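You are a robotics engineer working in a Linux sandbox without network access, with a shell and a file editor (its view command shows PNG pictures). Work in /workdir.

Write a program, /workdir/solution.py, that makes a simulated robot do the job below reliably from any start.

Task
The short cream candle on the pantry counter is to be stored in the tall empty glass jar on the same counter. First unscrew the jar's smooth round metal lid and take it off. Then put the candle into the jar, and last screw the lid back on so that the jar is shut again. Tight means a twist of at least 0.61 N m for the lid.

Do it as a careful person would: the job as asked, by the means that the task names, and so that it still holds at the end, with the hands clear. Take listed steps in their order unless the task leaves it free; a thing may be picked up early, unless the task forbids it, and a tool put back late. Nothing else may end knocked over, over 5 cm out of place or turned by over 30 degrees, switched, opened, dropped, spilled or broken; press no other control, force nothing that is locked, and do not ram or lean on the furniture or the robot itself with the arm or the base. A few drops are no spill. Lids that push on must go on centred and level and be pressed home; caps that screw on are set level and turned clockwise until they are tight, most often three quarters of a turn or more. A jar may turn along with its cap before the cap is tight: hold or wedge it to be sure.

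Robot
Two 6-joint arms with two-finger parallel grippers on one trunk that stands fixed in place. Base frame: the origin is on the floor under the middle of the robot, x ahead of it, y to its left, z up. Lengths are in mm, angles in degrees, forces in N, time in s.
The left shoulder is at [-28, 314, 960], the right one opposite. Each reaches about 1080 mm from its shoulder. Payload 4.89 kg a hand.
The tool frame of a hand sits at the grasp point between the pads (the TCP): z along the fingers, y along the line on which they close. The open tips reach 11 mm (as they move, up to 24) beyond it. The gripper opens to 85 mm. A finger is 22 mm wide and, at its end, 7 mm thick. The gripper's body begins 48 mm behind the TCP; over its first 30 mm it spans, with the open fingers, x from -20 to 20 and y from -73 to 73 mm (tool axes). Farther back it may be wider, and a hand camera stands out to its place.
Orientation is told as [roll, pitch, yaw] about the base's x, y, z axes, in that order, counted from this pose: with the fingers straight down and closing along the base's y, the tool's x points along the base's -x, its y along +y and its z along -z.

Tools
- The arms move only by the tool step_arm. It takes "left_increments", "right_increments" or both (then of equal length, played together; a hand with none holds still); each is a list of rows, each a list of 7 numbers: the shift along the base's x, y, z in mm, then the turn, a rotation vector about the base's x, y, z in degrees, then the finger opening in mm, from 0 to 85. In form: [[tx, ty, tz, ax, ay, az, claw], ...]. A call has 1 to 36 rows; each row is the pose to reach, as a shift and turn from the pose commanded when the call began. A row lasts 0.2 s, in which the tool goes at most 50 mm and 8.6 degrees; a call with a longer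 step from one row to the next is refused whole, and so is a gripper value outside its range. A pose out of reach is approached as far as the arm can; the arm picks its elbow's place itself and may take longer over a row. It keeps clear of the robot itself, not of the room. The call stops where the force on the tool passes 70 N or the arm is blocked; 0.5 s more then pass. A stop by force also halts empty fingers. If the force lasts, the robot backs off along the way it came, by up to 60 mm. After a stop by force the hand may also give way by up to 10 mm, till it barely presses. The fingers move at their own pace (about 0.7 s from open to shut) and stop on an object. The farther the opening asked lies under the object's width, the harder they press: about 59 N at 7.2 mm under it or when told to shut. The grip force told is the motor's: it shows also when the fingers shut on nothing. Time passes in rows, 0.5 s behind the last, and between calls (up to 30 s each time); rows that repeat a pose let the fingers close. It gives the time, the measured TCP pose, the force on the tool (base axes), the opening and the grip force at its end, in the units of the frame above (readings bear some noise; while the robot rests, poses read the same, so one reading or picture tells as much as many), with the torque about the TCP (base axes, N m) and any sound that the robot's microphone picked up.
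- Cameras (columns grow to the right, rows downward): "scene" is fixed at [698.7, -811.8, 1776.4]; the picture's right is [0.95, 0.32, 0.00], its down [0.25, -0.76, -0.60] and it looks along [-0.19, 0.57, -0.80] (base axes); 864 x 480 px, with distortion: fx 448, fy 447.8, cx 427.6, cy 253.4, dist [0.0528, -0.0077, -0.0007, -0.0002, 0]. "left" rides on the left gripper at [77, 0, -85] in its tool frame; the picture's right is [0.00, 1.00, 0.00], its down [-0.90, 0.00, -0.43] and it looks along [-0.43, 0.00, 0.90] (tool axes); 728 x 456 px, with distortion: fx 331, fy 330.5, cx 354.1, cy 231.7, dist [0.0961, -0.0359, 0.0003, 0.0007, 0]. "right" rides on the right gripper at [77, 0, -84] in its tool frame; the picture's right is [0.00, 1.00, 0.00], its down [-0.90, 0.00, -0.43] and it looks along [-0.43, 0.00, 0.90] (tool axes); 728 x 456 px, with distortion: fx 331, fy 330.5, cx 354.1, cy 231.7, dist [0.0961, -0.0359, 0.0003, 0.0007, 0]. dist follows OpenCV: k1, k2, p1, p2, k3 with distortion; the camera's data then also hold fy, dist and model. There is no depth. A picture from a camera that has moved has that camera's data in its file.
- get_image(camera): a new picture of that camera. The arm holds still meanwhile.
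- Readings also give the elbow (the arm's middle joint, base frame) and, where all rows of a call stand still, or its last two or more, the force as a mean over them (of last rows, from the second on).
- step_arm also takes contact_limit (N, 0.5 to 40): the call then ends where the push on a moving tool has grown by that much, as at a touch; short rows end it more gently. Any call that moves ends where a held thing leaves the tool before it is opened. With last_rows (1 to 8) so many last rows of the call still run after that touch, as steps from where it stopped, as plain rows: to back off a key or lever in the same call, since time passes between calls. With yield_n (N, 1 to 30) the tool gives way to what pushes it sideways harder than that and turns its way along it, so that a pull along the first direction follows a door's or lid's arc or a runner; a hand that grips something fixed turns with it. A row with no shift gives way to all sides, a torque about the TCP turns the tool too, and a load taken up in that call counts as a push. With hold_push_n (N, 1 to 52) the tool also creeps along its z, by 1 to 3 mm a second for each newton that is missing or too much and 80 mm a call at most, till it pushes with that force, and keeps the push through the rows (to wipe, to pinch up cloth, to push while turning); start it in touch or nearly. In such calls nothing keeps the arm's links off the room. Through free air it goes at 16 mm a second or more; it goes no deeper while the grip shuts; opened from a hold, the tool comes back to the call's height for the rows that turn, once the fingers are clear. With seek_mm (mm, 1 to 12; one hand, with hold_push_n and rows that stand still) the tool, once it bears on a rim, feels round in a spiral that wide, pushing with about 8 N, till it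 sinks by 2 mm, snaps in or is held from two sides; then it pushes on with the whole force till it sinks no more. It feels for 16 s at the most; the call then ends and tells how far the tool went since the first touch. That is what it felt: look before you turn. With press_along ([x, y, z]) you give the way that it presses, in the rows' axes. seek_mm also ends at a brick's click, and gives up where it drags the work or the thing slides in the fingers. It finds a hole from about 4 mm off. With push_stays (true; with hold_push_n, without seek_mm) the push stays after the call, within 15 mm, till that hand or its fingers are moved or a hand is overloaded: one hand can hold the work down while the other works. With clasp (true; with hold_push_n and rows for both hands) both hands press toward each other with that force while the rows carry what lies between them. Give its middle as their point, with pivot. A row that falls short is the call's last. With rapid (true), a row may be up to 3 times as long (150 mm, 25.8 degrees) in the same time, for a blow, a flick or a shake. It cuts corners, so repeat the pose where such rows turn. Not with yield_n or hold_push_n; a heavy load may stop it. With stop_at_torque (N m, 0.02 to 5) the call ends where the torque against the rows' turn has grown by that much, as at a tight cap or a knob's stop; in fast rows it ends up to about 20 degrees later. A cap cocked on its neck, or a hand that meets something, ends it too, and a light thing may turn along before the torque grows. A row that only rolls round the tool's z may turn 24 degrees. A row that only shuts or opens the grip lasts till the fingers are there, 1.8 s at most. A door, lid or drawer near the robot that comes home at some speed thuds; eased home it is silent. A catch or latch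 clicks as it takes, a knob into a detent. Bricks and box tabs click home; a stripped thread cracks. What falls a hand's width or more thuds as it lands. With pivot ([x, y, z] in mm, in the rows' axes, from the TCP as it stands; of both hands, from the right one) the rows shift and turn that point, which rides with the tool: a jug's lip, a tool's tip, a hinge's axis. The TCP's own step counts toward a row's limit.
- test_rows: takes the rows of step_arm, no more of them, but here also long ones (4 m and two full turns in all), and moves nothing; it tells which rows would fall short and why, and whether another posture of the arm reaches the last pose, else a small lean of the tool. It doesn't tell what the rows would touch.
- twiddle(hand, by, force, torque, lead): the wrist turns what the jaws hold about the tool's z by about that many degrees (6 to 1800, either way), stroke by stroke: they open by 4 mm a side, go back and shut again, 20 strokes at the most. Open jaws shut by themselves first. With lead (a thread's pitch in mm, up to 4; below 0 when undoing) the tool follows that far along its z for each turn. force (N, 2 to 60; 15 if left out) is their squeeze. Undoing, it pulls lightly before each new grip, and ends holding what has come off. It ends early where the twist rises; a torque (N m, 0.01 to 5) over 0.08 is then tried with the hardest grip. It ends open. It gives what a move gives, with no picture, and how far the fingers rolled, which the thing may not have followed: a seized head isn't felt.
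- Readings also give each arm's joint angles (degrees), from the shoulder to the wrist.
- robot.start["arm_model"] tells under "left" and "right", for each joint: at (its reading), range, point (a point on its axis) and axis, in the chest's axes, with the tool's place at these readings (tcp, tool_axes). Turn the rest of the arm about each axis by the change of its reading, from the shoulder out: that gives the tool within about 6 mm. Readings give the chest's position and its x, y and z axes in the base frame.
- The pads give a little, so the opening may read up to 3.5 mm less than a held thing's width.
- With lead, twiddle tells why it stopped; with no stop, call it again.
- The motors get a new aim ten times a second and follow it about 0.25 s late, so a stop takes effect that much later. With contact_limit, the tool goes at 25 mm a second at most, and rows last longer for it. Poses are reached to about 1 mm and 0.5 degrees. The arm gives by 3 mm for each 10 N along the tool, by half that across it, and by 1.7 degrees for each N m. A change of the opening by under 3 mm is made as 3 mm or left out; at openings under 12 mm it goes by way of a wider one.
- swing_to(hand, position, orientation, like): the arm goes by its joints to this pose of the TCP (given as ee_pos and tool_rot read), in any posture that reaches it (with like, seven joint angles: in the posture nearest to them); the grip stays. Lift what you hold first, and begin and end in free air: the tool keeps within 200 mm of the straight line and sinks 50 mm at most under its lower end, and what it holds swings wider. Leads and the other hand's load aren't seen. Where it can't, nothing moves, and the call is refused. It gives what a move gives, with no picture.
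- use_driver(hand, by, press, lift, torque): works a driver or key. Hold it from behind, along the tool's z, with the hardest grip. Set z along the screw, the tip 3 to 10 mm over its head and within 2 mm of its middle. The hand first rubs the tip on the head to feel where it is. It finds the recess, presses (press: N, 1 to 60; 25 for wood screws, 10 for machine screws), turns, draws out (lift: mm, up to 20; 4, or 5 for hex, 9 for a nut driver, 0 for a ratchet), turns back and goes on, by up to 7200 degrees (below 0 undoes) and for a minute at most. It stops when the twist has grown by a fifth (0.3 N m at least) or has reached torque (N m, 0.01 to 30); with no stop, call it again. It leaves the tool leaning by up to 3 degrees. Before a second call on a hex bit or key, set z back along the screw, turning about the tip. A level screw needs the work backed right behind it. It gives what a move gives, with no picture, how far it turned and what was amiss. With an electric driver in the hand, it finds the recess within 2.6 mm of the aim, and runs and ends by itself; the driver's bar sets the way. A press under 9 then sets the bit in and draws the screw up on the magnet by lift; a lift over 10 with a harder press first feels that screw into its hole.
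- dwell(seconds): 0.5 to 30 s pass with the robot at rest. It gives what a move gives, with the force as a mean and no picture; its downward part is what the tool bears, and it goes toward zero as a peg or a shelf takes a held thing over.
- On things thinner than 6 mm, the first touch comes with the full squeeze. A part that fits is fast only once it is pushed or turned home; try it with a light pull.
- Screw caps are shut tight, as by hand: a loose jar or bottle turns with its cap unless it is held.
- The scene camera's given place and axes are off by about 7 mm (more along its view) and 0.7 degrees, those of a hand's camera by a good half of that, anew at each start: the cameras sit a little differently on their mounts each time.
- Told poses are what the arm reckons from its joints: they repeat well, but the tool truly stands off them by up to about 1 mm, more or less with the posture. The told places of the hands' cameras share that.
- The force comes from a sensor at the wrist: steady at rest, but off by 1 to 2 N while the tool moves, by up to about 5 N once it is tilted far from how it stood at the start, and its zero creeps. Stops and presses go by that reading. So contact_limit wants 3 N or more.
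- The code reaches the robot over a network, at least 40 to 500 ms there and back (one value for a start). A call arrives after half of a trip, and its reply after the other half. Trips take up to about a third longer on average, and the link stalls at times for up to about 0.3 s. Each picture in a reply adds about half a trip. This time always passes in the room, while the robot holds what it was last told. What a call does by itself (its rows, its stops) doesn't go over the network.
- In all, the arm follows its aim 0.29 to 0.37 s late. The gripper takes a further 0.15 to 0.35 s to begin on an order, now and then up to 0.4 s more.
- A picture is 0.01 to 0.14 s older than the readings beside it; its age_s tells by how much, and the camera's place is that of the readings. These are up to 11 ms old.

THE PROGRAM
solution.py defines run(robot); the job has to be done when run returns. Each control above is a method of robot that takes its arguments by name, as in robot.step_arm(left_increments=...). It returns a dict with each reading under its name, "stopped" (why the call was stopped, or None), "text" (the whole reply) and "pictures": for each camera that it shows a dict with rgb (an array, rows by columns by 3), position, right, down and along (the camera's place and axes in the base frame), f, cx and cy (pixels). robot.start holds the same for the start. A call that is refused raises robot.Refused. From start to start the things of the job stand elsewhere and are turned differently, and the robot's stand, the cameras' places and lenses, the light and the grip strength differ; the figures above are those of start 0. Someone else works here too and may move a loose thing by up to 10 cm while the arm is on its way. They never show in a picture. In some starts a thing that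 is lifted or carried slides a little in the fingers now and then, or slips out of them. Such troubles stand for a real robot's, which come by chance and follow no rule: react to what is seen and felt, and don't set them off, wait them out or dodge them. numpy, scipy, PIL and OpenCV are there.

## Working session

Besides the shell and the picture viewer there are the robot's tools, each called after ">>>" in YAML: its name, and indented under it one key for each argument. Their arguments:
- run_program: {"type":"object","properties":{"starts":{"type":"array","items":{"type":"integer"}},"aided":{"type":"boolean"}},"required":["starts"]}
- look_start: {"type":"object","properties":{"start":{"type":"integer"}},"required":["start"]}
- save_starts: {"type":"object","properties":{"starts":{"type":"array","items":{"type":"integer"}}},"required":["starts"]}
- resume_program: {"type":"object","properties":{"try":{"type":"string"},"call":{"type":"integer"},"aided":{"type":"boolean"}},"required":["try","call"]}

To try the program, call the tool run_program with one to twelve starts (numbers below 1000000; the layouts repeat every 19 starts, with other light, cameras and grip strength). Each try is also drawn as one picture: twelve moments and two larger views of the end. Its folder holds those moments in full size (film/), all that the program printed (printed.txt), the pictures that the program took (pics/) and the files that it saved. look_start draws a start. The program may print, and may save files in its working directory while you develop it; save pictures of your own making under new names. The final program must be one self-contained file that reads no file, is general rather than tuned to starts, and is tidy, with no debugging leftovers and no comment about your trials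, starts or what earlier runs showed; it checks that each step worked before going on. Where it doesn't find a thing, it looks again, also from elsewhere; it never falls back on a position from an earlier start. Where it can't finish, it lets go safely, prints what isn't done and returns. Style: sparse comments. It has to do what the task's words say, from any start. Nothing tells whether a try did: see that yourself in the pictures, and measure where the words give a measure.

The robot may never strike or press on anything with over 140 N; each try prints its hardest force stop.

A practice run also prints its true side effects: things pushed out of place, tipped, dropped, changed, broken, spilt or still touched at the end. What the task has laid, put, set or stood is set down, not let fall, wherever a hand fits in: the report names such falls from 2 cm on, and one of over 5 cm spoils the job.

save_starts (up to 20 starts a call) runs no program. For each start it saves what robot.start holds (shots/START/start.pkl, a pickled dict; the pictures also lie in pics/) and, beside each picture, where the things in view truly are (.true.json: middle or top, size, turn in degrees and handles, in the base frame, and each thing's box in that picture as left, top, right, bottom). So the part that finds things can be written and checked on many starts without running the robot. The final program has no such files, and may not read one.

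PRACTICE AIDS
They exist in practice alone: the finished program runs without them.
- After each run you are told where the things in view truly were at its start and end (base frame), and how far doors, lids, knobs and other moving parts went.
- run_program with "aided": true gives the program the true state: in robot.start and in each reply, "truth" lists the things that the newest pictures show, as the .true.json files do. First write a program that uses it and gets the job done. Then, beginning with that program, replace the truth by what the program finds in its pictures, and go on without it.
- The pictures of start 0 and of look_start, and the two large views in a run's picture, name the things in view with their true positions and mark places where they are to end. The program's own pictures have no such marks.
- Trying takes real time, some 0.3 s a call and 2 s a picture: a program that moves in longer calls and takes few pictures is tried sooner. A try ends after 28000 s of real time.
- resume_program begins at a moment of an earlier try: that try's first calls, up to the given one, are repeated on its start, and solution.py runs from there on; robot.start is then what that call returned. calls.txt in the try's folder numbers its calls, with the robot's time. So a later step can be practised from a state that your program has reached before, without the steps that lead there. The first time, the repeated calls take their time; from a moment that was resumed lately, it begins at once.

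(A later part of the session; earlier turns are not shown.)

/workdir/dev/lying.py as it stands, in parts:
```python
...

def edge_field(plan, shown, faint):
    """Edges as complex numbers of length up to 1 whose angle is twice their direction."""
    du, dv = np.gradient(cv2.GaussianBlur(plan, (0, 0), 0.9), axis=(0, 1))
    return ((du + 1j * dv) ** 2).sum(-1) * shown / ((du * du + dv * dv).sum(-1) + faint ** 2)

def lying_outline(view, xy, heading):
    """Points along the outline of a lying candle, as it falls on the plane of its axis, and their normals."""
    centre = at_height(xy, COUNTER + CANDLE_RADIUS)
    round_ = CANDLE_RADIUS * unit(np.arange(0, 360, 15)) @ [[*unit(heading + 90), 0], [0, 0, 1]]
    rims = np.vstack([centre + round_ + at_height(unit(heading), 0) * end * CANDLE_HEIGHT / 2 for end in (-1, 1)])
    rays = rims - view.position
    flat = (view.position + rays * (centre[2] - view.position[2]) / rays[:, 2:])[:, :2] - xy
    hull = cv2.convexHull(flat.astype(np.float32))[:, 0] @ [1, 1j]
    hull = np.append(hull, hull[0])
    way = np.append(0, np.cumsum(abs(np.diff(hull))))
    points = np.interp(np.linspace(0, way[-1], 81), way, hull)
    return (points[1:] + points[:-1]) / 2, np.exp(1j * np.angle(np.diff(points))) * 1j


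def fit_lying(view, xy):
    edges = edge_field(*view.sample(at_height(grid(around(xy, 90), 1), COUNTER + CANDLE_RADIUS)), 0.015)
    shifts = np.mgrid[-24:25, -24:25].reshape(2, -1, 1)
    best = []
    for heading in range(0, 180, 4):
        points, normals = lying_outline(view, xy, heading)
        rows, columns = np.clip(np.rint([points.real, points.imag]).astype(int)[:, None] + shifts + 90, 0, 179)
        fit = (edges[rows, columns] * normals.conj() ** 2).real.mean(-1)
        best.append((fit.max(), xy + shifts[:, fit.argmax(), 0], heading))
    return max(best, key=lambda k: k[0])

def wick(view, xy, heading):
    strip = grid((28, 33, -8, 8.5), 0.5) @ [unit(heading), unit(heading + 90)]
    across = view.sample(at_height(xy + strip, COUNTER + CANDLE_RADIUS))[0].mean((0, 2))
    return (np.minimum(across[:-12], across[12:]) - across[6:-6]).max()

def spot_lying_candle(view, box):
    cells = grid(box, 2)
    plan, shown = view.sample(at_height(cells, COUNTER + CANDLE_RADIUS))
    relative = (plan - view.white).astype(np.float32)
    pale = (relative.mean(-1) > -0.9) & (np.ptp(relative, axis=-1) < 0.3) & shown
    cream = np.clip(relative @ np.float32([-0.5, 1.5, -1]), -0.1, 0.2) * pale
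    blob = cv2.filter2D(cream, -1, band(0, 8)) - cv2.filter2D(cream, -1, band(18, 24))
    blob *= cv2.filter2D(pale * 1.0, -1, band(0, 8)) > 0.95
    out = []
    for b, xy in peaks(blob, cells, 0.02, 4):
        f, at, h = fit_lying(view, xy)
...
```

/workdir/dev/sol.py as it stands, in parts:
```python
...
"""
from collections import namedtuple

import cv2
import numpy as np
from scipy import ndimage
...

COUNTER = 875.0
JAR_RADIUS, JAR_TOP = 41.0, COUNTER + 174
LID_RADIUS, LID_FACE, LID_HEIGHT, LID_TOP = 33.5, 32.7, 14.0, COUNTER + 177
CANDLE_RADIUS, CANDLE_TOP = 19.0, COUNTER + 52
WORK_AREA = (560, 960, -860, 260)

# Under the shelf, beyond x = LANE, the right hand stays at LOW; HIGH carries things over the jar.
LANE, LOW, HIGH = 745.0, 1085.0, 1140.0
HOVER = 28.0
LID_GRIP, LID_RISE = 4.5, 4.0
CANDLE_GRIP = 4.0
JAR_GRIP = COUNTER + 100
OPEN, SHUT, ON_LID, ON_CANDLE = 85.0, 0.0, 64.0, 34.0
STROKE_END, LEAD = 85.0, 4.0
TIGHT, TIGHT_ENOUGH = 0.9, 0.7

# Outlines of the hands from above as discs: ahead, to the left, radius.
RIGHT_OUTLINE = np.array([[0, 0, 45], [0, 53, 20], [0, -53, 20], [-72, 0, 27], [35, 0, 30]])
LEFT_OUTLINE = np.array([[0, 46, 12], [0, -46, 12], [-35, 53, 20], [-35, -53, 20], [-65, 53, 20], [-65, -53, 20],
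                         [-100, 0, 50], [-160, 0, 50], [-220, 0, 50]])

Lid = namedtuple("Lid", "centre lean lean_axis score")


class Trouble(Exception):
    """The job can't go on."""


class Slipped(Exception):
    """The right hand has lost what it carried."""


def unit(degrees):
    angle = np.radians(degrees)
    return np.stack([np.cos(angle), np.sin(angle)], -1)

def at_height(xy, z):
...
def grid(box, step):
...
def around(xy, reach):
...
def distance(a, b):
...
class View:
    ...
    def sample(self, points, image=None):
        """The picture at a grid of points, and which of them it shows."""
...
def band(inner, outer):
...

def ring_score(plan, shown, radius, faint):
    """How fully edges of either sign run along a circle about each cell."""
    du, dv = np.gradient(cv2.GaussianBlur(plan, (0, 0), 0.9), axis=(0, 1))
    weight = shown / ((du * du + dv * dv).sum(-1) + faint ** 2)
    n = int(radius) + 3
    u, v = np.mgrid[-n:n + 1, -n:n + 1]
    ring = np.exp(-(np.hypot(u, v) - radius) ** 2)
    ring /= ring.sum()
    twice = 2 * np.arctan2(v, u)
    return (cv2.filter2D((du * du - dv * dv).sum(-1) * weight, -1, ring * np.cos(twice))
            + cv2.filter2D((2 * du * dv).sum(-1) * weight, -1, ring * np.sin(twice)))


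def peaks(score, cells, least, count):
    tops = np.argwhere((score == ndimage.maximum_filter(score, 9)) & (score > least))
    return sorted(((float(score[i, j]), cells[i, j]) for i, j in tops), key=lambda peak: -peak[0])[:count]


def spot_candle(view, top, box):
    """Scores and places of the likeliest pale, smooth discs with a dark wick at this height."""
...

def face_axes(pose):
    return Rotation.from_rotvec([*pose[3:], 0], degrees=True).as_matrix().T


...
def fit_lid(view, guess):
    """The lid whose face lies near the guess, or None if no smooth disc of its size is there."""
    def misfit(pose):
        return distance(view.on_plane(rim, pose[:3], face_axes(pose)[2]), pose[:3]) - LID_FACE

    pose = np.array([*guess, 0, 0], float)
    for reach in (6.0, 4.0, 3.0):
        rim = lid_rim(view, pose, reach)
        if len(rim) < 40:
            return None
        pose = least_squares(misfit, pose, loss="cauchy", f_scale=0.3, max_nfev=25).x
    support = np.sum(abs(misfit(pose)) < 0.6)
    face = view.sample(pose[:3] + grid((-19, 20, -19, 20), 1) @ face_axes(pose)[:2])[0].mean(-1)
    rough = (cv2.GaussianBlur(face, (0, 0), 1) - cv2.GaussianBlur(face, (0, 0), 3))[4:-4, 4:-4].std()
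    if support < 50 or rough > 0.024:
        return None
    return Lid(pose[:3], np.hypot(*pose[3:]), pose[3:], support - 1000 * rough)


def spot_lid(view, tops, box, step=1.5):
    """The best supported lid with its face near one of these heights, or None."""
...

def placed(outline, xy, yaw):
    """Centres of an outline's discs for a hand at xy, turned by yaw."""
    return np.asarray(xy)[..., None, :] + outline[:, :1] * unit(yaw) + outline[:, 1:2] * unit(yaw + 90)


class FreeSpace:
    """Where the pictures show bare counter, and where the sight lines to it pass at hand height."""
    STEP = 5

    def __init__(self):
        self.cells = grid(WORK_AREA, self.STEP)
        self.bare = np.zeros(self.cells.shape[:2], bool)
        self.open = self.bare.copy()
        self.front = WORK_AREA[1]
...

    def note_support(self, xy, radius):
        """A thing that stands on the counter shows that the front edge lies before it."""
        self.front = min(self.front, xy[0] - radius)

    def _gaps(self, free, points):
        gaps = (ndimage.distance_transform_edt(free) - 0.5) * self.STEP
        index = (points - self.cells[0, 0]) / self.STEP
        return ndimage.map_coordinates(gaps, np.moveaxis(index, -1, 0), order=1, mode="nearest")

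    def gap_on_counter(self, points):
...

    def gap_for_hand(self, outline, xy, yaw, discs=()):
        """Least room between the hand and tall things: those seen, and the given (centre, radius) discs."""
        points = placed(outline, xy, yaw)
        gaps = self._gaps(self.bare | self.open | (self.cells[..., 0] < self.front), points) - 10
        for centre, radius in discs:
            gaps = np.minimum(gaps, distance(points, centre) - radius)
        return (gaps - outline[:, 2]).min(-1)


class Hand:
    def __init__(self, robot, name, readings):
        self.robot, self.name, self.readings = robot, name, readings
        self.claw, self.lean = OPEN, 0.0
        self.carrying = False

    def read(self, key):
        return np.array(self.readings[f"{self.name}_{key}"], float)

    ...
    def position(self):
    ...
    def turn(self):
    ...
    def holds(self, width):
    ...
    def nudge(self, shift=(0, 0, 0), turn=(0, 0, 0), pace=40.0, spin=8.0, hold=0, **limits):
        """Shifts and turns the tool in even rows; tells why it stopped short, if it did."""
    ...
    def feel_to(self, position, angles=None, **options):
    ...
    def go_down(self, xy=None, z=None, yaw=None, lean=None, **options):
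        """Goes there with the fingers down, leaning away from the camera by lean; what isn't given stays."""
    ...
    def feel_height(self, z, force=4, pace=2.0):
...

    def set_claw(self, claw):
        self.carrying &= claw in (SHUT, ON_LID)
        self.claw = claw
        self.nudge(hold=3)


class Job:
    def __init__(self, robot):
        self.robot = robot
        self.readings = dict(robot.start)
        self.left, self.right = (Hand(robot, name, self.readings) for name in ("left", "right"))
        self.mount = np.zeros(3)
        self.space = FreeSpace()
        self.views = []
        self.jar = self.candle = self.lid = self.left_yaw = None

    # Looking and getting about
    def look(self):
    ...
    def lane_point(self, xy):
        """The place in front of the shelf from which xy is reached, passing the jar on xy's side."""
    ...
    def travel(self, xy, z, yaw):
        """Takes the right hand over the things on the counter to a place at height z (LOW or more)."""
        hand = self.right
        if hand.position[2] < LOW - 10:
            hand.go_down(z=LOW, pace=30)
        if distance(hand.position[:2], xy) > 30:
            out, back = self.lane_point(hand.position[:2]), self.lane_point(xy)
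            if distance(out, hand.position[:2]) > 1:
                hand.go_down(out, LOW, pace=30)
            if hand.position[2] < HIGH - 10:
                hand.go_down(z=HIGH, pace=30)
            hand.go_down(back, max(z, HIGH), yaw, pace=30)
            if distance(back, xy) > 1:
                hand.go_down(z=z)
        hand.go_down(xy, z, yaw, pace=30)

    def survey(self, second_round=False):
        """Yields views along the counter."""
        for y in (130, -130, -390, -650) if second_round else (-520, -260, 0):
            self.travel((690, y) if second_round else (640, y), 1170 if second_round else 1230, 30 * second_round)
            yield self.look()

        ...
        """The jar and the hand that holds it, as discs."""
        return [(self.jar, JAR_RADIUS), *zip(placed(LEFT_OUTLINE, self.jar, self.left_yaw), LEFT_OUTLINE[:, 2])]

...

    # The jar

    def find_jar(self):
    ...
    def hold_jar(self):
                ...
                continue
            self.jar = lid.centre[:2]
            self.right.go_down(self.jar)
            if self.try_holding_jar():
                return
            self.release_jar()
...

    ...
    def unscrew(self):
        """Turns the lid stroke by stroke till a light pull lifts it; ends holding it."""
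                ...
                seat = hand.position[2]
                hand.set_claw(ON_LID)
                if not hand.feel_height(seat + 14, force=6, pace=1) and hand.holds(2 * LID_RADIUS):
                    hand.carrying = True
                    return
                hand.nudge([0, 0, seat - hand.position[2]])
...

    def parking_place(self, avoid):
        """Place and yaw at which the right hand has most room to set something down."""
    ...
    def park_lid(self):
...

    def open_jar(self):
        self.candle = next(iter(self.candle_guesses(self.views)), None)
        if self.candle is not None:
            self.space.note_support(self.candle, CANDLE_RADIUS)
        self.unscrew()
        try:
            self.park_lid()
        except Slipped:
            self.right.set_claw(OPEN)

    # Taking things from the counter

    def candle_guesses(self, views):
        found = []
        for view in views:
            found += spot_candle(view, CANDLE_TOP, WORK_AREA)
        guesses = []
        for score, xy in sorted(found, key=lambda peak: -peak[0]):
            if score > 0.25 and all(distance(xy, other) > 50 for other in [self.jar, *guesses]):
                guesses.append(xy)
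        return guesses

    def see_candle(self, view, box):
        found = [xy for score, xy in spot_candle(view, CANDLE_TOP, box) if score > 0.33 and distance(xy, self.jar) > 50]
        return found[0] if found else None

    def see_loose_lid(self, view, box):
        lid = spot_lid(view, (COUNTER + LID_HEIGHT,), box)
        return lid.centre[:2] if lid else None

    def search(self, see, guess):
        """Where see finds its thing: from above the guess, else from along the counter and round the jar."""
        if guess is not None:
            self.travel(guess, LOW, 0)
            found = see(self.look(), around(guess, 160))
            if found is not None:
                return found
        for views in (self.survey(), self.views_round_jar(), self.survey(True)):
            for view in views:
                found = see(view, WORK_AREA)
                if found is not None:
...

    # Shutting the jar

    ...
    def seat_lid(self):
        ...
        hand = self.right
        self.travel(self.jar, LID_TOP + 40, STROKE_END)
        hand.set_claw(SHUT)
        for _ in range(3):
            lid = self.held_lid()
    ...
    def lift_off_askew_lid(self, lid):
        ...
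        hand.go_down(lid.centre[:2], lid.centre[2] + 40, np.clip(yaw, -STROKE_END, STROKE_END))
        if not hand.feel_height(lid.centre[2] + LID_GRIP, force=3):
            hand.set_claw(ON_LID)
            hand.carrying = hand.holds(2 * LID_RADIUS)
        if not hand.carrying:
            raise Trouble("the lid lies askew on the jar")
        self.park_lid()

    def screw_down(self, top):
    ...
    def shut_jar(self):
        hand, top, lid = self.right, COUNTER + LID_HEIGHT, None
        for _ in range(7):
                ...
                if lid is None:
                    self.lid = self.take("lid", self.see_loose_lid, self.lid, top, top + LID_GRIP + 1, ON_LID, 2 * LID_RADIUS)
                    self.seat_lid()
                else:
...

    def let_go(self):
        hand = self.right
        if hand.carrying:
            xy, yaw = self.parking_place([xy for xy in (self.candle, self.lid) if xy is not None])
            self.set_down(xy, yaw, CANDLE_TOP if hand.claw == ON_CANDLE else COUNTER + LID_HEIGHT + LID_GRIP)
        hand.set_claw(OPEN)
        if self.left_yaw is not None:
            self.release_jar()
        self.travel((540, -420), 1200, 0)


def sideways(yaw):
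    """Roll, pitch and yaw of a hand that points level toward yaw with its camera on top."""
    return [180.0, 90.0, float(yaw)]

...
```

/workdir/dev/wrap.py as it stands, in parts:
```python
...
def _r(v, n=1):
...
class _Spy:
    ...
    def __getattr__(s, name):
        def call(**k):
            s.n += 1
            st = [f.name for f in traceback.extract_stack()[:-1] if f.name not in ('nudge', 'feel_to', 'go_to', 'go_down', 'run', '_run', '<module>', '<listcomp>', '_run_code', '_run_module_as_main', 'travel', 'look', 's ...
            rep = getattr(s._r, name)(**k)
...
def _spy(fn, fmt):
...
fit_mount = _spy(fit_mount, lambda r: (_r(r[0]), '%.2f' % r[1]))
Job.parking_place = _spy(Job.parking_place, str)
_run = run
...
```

View /tmp/m.png

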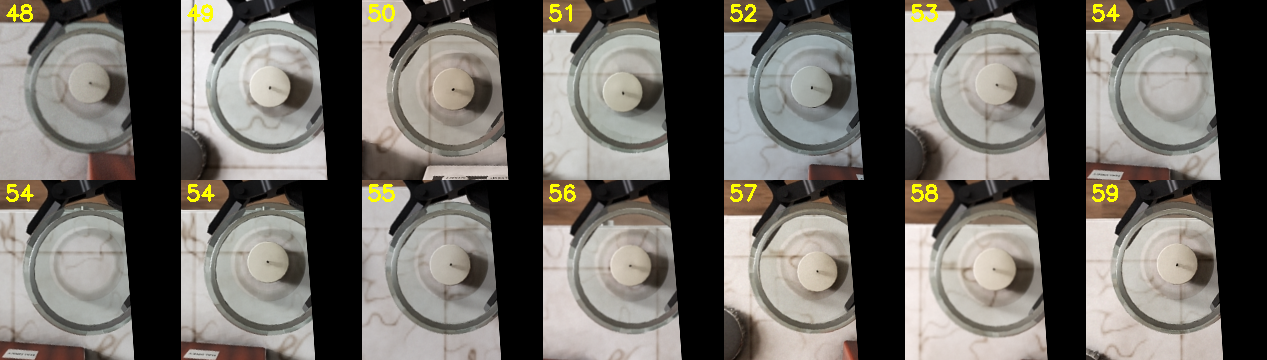

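```bash
cd /workdir/dev && python - <<'E'
s=open('sol.py').read()
def rep(a,b,n=1):
    global s
    assert s.count(a)==n,(s.count(a),a)
    s=s.replace(a,b)
def between(a,b,new):
    global s
    i=s.index(a); j=s.index(b,i)
    s=s[:i]+new+s[j:]

between('COUNTER = 875.0','class Trouble','''COUNTER = 875.0
JAR_RADIUS, MOUTH_RADIUS, JAR_TOP = 41.0, 27.7, COUNTER + 174
LID_RADIUS, LID_FACE, LID_HEIGHT, LID_TOP = 33.5, 32.7, 14.0, COUNTER + 177
CANDLE_RADIUS, CANDLE_HEIGHT, CANDLE_TOP = 19.0, 52.0, COUNTER + 52
WORK_AREA = (560, 940, -860, 260)

# Under the shelf, beyond x = LANE, the right hand stays at LOW; HIGH carries things over the jar.
LANE, LOW, HIGH = 745.0, 1085.0, 1140.0
HOVER = 28.0
LID_GRIP, LID_RISE = 4.5, 4.0
JAR_GRIP = COUNTER + 100
OPEN, SHUT = 85.0, 0.0
STROKE_END, LEAD = 85.0, 4.0
TIGHT, TIGHT_ENOUGH = 0.9, 0.7
SIDE_LEAN, TURN_LEAN, TURN_YAW = 20.0, 45.0, 45.0

# Outlines of the hands from above as discs: ahead, to the left, radius, height over the TCP.
RIGHT_OUTLINE = np.array([[0, 0, 45, 90], [0, 0, 45, 200], [0, 53, 20, 50], [0, -53, 20, 50], [-72, 0, 27, 80],
                          [35, 0, 30, 75]])
FINGERTIPS = np.array([[0, 48, 3, 0], [0, -48, 3, 0]])
SWINGING_HAND = np.array([[0, 0, 90, 0]])
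LYING_HAND = np.array([[-110, 0, 45, 0], [-190, 0, 45, 0]])
LEFT_OUTLINE = np.array([[ahead, side * left, radius, 0] for side in (1, -1) for ahead, left, radius in
                         [(0, 46, 12), (-35, 53, 20), (-65, 53, 20), (-100, 0, 50), (-160, 0, 50), (-220, 0, 50)]])

# Pairs give the value for the thing as it should stand, then for it fallen over.
Thing = namedtuple("Thing", "name radius tops grips turned_lean turned_rest")
CANDLE = Thing("candle", CANDLE_RADIUS, (CANDLE_TOP, COUNTER + 38), (CANDLE_TOP + 4, COUNTER + 27), 45.0, COUNTER + 24)
LID = Thing("lid", LID_RADIUS, (COUNTER + LID_HEIGHT,) * 2, (COUNTER + 19.5,) * 2, 75.0, COUNTER + 47)

Seen = namedtuple("Seen", "xy fallen wick", defaults=(False, None))
Face = namedtuple("Face", "centre lean lean_axis score")


''')
rep("return Lid(pose","return Face(pose")
between('def ring_score','def peaks','''def edge_field(plan, shown, faint):
    """Edges of either sign as complex numbers up to 1 long, whose angle is twice their direction."""
    du, dv = np.gradient(cv2.GaussianBlur(plan, (0, 0), 0.9), axis=(0, 1))
    return ((du + 1j * dv) ** 2).sum(-1) * shown / ((du * du + dv * dv).sum(-1) + faint ** 2)


def ring_score(plan, shown, radius, faint):
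    """How fully edges run along a circle about each cell."""
    edges, n = edge_field(plan, shown, faint), int(radius) + 3
    u, v = np.mgrid[-n:n + 1, -n:n + 1]
    ring = np.exp(-(np.hypot(u, v) - radius) ** 2)
    ring /= ring.sum()
    twice = 2 * np.arctan2(v, u)
    return cv2.filter2D(edges.real, -1, ring * np.cos(twice)) + cv2.filter2D(edges.imag, -1, ring * np.sin(twice))


''')
rep('def face_axes(pose):','''def lying_outline(view, xy, heading):
    """Points round a lying candle, as seen on the plane of its axis, and their normals, as complex numbers."""
    centre = at_height(xy, COUNTER + CANDLE_RADIUS)
    rim = CANDLE_RADIUS * unit(np.arange(0, 360, 15)) @ [[*unit(heading + 90), 0], [0, 0, 1]]
    half = at_height(unit(heading), 0) * CANDLE_HEIGHT / 2
    rays = np.vstack([rim + half, rim - half]) + centre - view.position
    flat = (view.position + rays * (centre[2] - view.position[2]) / rays[:, 2:])[:, :2] - xy
    hull = cv2.convexHull(flat.astype(np.float32))[:, 0] @ [1, 1j]
    hull = np.append(hull, hull[0])
    way = np.append(0, np.cumsum(abs(np.diff(hull))))
    points = np.interp(np.linspace(0, way[-1], 81), way, hull)
    return (points[1:] + points[:-1]) / 2, 1j * np.exp(1j * np.angle(np.diff(points)))


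def wick_darkness(view, xy, heading):
    strip = grid((28, 33, -8, 8.5), 0.5) @ [unit(heading), unit(heading + 90)]
    across = view.sample(at_height(xy + strip, COUNTER + CANDLE_RADIUS))[0].mean((0, 2))
    return (np.minimum(across[:-12], across[12:]) - across[6:-6]).max()


def fit_lying_candle(view, guess):
    """Score, place and wick's heading of the lying candle that fits best near the guess."""
    edges = edge_field(*view.sample(at_height(grid(around(guess, 90), 1), COUNTER + CANDLE_RADIUS)), 0.015)
    shifts, fits = np.mgrid[-24:25, -24:25].reshape(2, -1, 1), []
    for heading in range(0, 180, 4):
        points, normals = lying_outline(view, guess, heading)
        rows, columns = np.clip(np.rint([points.real, points.imag]).astype(int)[:, None] + shifts + 90, 0, 179)
        fit = (edges[rows, columns] * normals.conj() ** 2).real.mean(-1)
        fits.append((fit.max(), guess + shifts[:, fit.argmax(), 0], heading))
    score, xy, heading = max(fits, key=lambda fit: fit[0])
    darkness, wick = max((wick_darkness(view, xy, end), end) for end in (heading, heading + 180))
    if darkness > 0.25:
        return score + 0.2, xy, wick
    # A wick that doesn't show is hidden behind the far end.
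    return score, xy, heading + 180 * (unit(heading) @ (xy - view.position[:2]) < 0)


def spot_lying_candle(view, box):
    """Fits at the patches that are creamier than what lies round them, best first."""
    cells = grid(box, 2)
    plan, shown = view.sample(at_height(cells, COUNTER + CANDLE_RADIUS))
    relative = (plan - view.white).astype(np.float32)
    pale = (relative.mean(-1) > -0.9) & (np.ptp(relative, axis=-1) < 0.3) & shown
    cream = np.clip(relative @ np.float32([-0.5, 1.5, -1]), -0.1, 0.2) * pale
    patch = cv2.filter2D(cream, -1, band(0, 8)) - cv2.filter2D(cream, -1, band(18, 24))
    patch *= cv2.filter2D(pale * 1.0, -1, band(0, 8)) > 0.95
    return sorted((fit_lying_candle(view, xy) for _, xy in peaks(patch, cells, 0.02, 4)), key=lambda fit: -fit[0])


def spot_upturned_lid(view, box):
    """Scores and places of strong rings of the lid's size, with little colour in them, just over the counter."""
    cells = grid(box, 1.5)
    plan, shown = view.sample(at_height(cells, COUNTER + LID_HEIGHT))
    tint = cv2.filter2D(np.ptp(plan - view.white, axis=-1).astype(np.float32), -1, band(0, 18))
    return peaks(ring_score(plan, shown, LID_FACE / 1.5, 0.25) * (tint < 0.55), cells, 0.42, 3)


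def spot_mouth(view, guess):
    cells = grid(around(guess, 50), 0.5)
    ring = ring_score(*view.sample(at_height(cells, JAR_TOP)), MOUTH_RADIUS / 0.5, 0.03)
    return next((xy for _, xy in peaks(ring * (distance(cells, guess) < 18), cells, 0.5, 1)), None)


def face_axes(pose):''')
between('def placed(','class FreeSpace','''def placed(outline, xy, yaw, lean=0):
    """Centres of an outline's discs for a hand at xy."""
    ahead = outline[:, [0, 3]] @ unit(lean)
    return np.asarray(xy)[..., None, :] + ahead[:, None] * unit(yaw) + outline[:, 1:2] * unit(yaw + 90)


def wrapped(angle):
    return (angle + 180) % 360 - 180


''')
between('    def note_support','    def _gaps','''    def note_support(self, xy, radius):
        """A thing that stands on the counter shows that the front edge lies before it."""
        self.front = min(self.front, xy[0] - radius)
        self.bare |= distance(self.cells, xy) < radius + self.STEP

''')
between('    def gap_for_hand','class Hand','''    def gap_for_hand(self, outline, xy, yaw, discs=(), lean=0, low=False):
        """Least room between the hand and the (centre, radius) discs or the tall (or also low) things seen."""
        points = placed(outline, xy, yaw, lean)
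        gaps = self._gaps(self.bare | (self.open & (not low)) | (self.cells[..., 0] < self.front), points) - 10
        for centre, radius in discs:
            gaps = np.minimum(gaps, distance(points, centre[..., None, :]) - radius)
        return (gaps - outline[:, 2]).min(-1)


''')
rep("self.carrying &= claw in (SHUT, ON_LID)","self.carrying &= claw <= self.claw")
rep('''    def set_claw(self, claw):''','''    def grasp(self, width, claw=SHUT):
        self.set_claw(claw)
        self.carrying = self.holds(width)
        return self.carrying

    def set_claw(self, claw):''')
rep('''        self.jar = self.candle = self.lid = self.left_yaw = None
''','''        self.jar = self.jar_home = self.left_yaw = None
        self.loose = {}
''')
rep('''            hand.go_down(z=LOW, pace=30)
        if distance(hand.position[:2], xy) > 30:''','''            hand.go_down(z=LOW, pace=30)
        if hand.lean:
            hand.go_down(lean=0)
        if distance(hand.position[:2], xy) > 30:''')
between('    def survey(','    # The jar','''    def views_from(self, poses):
        """Yields the views from these (xy, z, yaw), or from as near to them as the hand gets."""
        for pose in poses:
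            with suppress(Trouble):
                self.travel(*pose)
            yield self.look()

    def survey(self, second_round=False):
        if second_round:
            return self.views_from(((690, y), 1190, 30) for y in (-650, -390, -130, 100))
        return self.views_from(((640, y), 1230, 0) for y in (-520, -260, 0))

    def held_jar(self, xy=None):
        """The jar, where it is or at xy, and the hand that holds it, as discs."""
        xy = self.jar if xy is None else xy
        centres = np.moveaxis(placed(LEFT_OUTLINE, xy, self.left_yaw), -2, 0)
        return [(xy, JAR_RADIUS), *zip(centres, LEFT_OUTLINE[:, 2])]

''')
rep("import cv2\n","import cv2\n")
rep("from collections import namedtuple\n","from collections import namedtuple\nfrom contextlib import suppress\n")
rep('''        self.jar = lid.centre[:2]
        return True

    def release_jar(self):''','''        self.jar = self.jar_home = lid.centre[:2]
        self.space.note_support(self.jar, JAR_RADIUS)
        return True

    def jar_places(self):
        """Where the jar is, then the places to which it can be shifted without coming close to anything."""
        shifts = np.vstack([[0, 0], grid((-40, 41, -160, 161), 20).reshape(-1, 2)])
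        paths = self.jar + shifts[:, None] * np.linspace(0, 1, 9)[:, None]
        discs = [(xy, thing.radius + 8) for thing, xy in self.loose.items()]
        rooms = [self.space.gap_on_counter(paths) - JAR_RADIUS, LANE - paths[..., 0], 100 - paths[..., 1],
                 self.space.gap_for_hand(LEFT_OUTLINE, paths, self.left_yaw, discs),
                 *(distance(paths, xy) - radius - JAR_RADIUS for xy, radius in discs)]
        return paths[np.all([room >= np.minimum(room[:, :1], 5) - 3 for room in rooms], axis=(0, 2)), -1]

    def shift_jar(self, xy):
        if distance(xy, self.jar) > 10:
            start = self.left.position
            self.left.nudge([0, 0, 3], hold=1)
            self.left.feel_to([*(start[:2] + xy - self.jar), start[2] + 3], pace=5, hold=1, contact_limit=8)
            self.left.nudge([0, 0, start[2] - self.left.position[2]], pace=1, hold=1)
            self.jar = self.jar + self.left.position[:2] - start[:2]

    def release_jar(self):''')
rep('''                hand.set_claw(ON_LID)
                if not hand.feel_height(seat + 14''','''                if not hand.feel_height(seat + 14''')
between('    def parking_place','    # Shutting the jar','''    def open_jar(self):
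        sightings = [(score, xy) for view in self.views for score, xy in spot_candle(view, CANDLE_TOP, WORK_AREA)
                     if score > 0.25 and distance(xy, self.jar) > 50]
        if sightings:
            self.loose[CANDLE] = max(sightings, key=lambda sighting: sighting[0])[1]
            self.space.note_support(self.loose[CANDLE], CANDLE_RADIUS)
        self.unscrew()
        with suppress(Slipped):
            self.park(LID)
        self.right.set_claw(OPEN)

    # Setting things on the counter

    def parking_place(self, avoid, yaws, turning):
        """Place and yaw at which the right hand has most room to set something down, or to turn it over."""
        space = self.space
        spots = grid((space.front, space.front + 200, self.jar[1] - 520, self.jar[1] - 100), 10).reshape(-1, 2)
        rooms = [space.gap_on_counter(spots) - 55, *(distance(spots, xy) - 90 for xy in avoid)]
        if turning:
            rooms += [space.gap_for_hand(SWINGING_HAND, spots, 0, self.held_jar()),
                      space.gap_for_hand(LYING_HAND, spots, TURN_YAW, [(xy, LID_RADIUS) for xy in avoid], low=True)]
        gaps = np.array([space.gap_for_hand(RIGHT_OUTLINE, spots, yaw, self.held_jar()) for yaw in yaws])
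        merit = (np.minimum(np.minimum(gaps, np.min(rooms, 0)), 30) - 0.03 * distance(spots, self.jar)
                 - 0.03 * np.abs(yaws)[:, None] - 3 * (spots[:, 0] > LANE))
        yaw, spot = np.unravel_index(merit.argmax(), merit.shape)
        return spots[spot], yaws[yaw]

    def park(self, thing, yaws=(0, 45, STROKE_END, -45), fallen=False):
        """Sets what the right hand holds on a free place, with the lean that the hand has now, and lets go."""
        hand, lean, rest = self.right, self.right.lean, thing.grips[fallen]
        avoid = [xy for other, xy in self.loose.items() if other is not thing]
        for _ in range(4):
            xy, yaw = self.parking_place(avoid, yaws, turning=fallen or lean)
            self.loose[thing] = xy
            self.travel(xy, LOW, yaw)
            candle = self.see(CANDLE, self.look(), around(xy, 90)) if thing is LID else None
            if candle is None:
                hand.go_down(z=rest + 70, lean=lean, pace=20)
                if not hand.feel_height(rest + 12, pace=4):
                    hand.feel_height(rest - 15, pace=1.5)
                if hand.position[2] < rest + 25:
                    hand.set_claw(OPEN)
                    hand.go_down(z=hand.position[2] + 40, pace=15)
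                    return
            avoid.append(xy if candle is None else candle.xy)
        raise Trouble(f"there was no free place for the {thing.name}")

    def turn_over(self, thing):
        """Grips the parked thing leaning one way and sets it down leaning the other: its near end comes up."""
        hand = self.right
        hand.go_down(z=COUNTER + 110, pace=15)
        hand.go_down(self.loose[thing] - 8 * unit(TURN_YAW), yaw=TURN_YAW, lean=-TURN_LEAN)
        hand.feel_height(thing.grips[True] + 2, force=5, pace=4)
        if hand.grasp(2 * thing.radius):
            hand.go_down(z=COUNTER + 100, pace=15)
            hand.go_down(yaw=TURN_YAW - 180, lean=thing.turned_lean)
            hand.feel_height(thing.turned_rest, pace=3)
        hand.set_claw(OPEN)
        hand.nudge(hand.turn.apply([0, 0, 60]), pace=10)
        hand.go_down(z=COUNTER + 150, pace=20)
        hand.go_down(yaw=0, lean=0)

    # Taking things from the counter

    def see(self, thing, view, box):
        """The likeliest place of the thing on the counter, or None."""
        if thing is CANDLE:
            found = [(score, Seen(xy)) for score, xy in spot_candle(view, CANDLE_TOP, box) if score > 0.33]
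            if not found or found[0][0] < 0.45:
                lying = spot_lying_candle(view, box)
                found += [(0.45, Seen(xy, True, wick)) for score, xy, wick in lying if score > 0.68]
        else:
            face = spot_lid(view, LID.tops[:1], box)
            found = [(1, Seen(face.centre[:2]))] if face and face.score > 62 else []
            found += [(score, Seen(xy, True)) for score, xy in spot_upturned_lid(view, box)]
        found = [(score, seen) for score, seen in found if distance(seen.xy, self.jar) > 55]
        return max(found, key=lambda pair: pair[0])[1] if found else None

    def sightings(self, thing):
        """Yields where the thing shows: near its last place, then from along the counter and round the jar."""
        if thing in self.loose:
            guess = self.loose[thing]
            lookout = np.array([min(guess[0], LANE), guess[1]])
            for view in self.views_from((lookout, LOW, yaw) for yaw in (0, STROKE_END, -STROKE_END)):
                yield self.see(thing, view, around(guess, 170))
        round_jar = self.views_from((self.jar, HIGH, yaw) for yaw in (STROKE_END, -STROKE_END))
        for view in chain(self.survey(), round_jar, self.survey(True)):
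            yield self.see(thing, view, WORK_AREA)

    def plan_grip(self, seen, places, failed):
        """The jar's place and the right hand's yaw and lean that leave most room at the thing."""
        if seen.wick is None:
            yaws = np.arange(-STROKE_END, STROKE_END + 1, 5)
            grips = [(yaw, lean) for yaw in yaws for lean in (0, -SIDE_LEAN, SIDE_LEAN) if lean * unit(yaw)[0] < 7]
        else:
            grips = [(yaw, 0) for yaw in wrapped(seen.wick + np.array([0, 180])) if abs(yaw) <= 125]
        shifts, plans = distance(places, self.jar), []
        for yaw, lean in grips:
            gaps = self.space.gap_for_hand(RIGHT_OUTLINE, seen.xy, yaw, self.held_jar(places), lean)
            tips = self.space.gap_for_hand(FINGERTIPS, seen.xy, yaw, low=True)
            tried = sum(distance(xy, seen.xy) < 20 and abs(yaw - old[0]) < 35 and lean == old[1] for xy, *old in failed)
            merit = (np.minimum(gaps, 10) + 0.3 * np.clip(gaps - 10, 0, 15) + 0.5 * min(tips, 5) - 0.03 * abs(yaw)
                     - 15 * (lean != 0) - 30 * tried - 9 * (shifts > 0) - 0.03 * shifts)
            plans.append((merit.max(), places[merit.argmax()], yaw, lean))
        return max(plans, key=lambda plan: plan[0])[1:]

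    def reach_for(self, thing, seen, failed):
        """Comes down on the thing, looking again on the way, and grips it; tells how it lay, or None."""
        hand = self.right
        place, yaw, lean = self.plan_grip(seen, self.jar_places(), failed)
        self.shift_jar(place)
        self.travel(self.lane_point(seen.xy), LOW, yaw)
        if lean:
            hand.go_down(lean=lean)
        aside = 0.2 * lean * unit(yaw)
        for z in (LOW, *[thing.tops[seen.fallen] + HOVER] * 3):
            touched = hand.feel_to([*(seen.xy + aside), z], pace=5, hold=1, contact_limit=8)
            found = self.see(thing, self.look(), around(seen.xy, 160))
            if found is not None:
                self.loose[thing] = found.xy
            if found is None or distance(found.xy, seen.xy) > 15:
                return None
            if found.wick is not None and abs(wrapped(2 * (found.wick - yaw))) > 30:
                return None
            if (found.wick is None) != (seen.wick is None):
                return None
            seen = found
            if touched:
                break
            if z < LOW and distance(seen.xy + aside, hand.position[:2]) < 4:
                hand.go_down(seen.xy + aside)
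                if not hand.feel_height(thing.grips[seen.fallen] + 0.15 * abs(lean), force=5, pace=3):
                    if hand.grasp(2 * thing.radius):
                        return seen
                    hand.set_claw(OPEN)
                break
        failed.append((seen.xy, yaw, lean))
        return None

    def take(self, thing):
        """Takes the thing straight from above; what has fallen or is hemmed in is first set up on a free place."""
        hand, failed, misled = self.right, [], []
        for _ in range(12):
            seen = next((seen for seen in self.sightings(thing)
                         if seen and sum(distance(seen.xy, xy) < 25 for xy in misled) < 2), None)
            if seen is None:
                raise Trouble(f"the {thing.name} wasn't found")
            self.loose[thing] = seen.xy
            failures = len(failed)
            gripped = self.reach_for(thing, seen, failed)
            if gripped is None:
                misled += [seen.xy] * (len(failed) == failures)
            elif gripped.fallen or hand.lean:
                # The wick, or else the leaning wrist, is to point to the robot.
                ahead = hand.lean > 0 if gripped.wick is None else abs(wrapped(gripped.wick - hand.yaw)) < 90
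                with suppress(Slipped):
                    self.park(thing, (TURN_YAW - 180 * ahead,), gripped.fallen)
                    if gripped.fallen:
                        self.turn_over(thing)
                hand.set_claw(OPEN)
            else:
                return
        raise Trouble(f"the {thing.name} couldn't be picked up")

    # The candle

    def candle_in_jar(self):
        """Looks into the jar, which also checks where its mouth is."""
        self.travel(self.jar + [0, -60], HIGH - 30, -STROKE_END)
        view = self.look()
        mouth = spot_mouth(view, self.jar)
        if mouth is not None and distance(mouth, self.jar) > 2.5:
            self.jar = mouth
        return any(score > 0.25 for score, _ in spot_candle(view, CANDLE_TOP + 4, around(self.jar, 42)))

    def store_candle(self):
        hand, deepest = self.right, JAR_TOP + 24.5
        for _ in range(6):
            self.take(CANDLE)
            landed = False
            with suppress(Slipped):
                self.travel(self.jar, HIGH, hand.yaw)
                hand.feel_height(deepest, pace=3)
                if hand.position[2] < deepest + 6:
                    hand.set_claw(2 * CANDLE_RADIUS + 14)
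                    landed = "thud" in self.readings["text"]
                    hand.go_down(z=HIGH - 30, pace=15)
                else:
                    hand.go_down(z=HIGH, pace=15)
                    self.park(CANDLE)
            hand.set_claw(OPEN)
            if self.candle_in_jar() or landed:
                del self.loose[CANDLE]
                return
        raise Trouble("the candle didn't get into the jar")

''')
rep("from contextlib import suppress\n","from contextlib import suppress\nfrom itertools import chain\n")
rep('''        self.travel(self.jar, LID_TOP + 40, STROKE_END)
        hand.set_claw(SHUT)
''','''        self.travel(self.jar, LID_TOP + 40, STROKE_END)
''')
rep('''        hand.set_claw(ON_LID)
        self.park_lid()

    def lift_off''','''        self.park(LID)

    def lift_off''')
rep('''        if not hand.feel_height(lid.centre[2] + LID_GRIP, force=3):
            hand.set_claw(ON_LID)
            hand.carrying = hand.holds(2 * LID_RADIUS)
        if not hand.carrying:
            raise Trouble("the lid lies askew on the jar")
        self.park_lid()
''','''        if hand.feel_height(lid.centre[2] + LID_GRIP, force=3) or not hand.grasp(2 * LID_RADIUS, 2 * LID_RADIUS - 3):
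            raise Trouble("the lid lies askew on the jar")
        self.park(LID)
''')
rep("hand, top, lid = self.right, COUNTER + LID_HEIGHT, None","hand, lid = self.right, None")
rep('''                    self.lid = self.take("lid", self.see_loose_lid, self.lid, top, top + LID_GRIP + 1, ON_LID, 2 * LID_RADIUS)
''','''                    self.take(LID)
''')
between('    def let_go(self):','def sideways','''    def let_go(self):
        hand = self.right
        if hand.carrying:
            with suppress(Trouble, Slipped):
                self.park(CANDLE if hand.holds(2 * CANDLE_RADIUS) else LID)
        hand.set_claw(OPEN)
        self.travel((540, -420), 1200, 0)
        if self.jar_home is not None:
            self.shift_jar(self.jar_home)
        if self.left_yaw is not None:
            self.release_jar()


''')
open('sol.py','w').write(s)
w=open('wrap.py').read()
w=w.replace("Job.parking_place = _spy(Job.parking_place, str)","Job.parking_place = _spy(Job.parking_place, lambda r: (_r(r[0], 0), float(r[1])))\nJob.plan_grip = _spy(Job.plan_grip, lambda r: (_r(r[0], 0), float(r[1]), float(r[2])))\nJob.see = _spy(Job.see, lambda r: r and (_r(r.xy), r.fallen, r.wick and int(r.wick)))\nspot_mouth = _spy(spot_mouth, lambda r: r is not None and _r(r))")
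w=w.replace("'lid_on_jar')","'lid_on_jar', '<genexpr>', 'views_from', 'grasp')")
open('wrap.py','w').write(w)
E
python -m pyflakes sol.py 2>&1 | head; python -c "import sol"; wc sol.py; awk 'length>120' sol.py
```

```text
python3.13: No module named pyflakes
  945  5114 44069 sol.py
```

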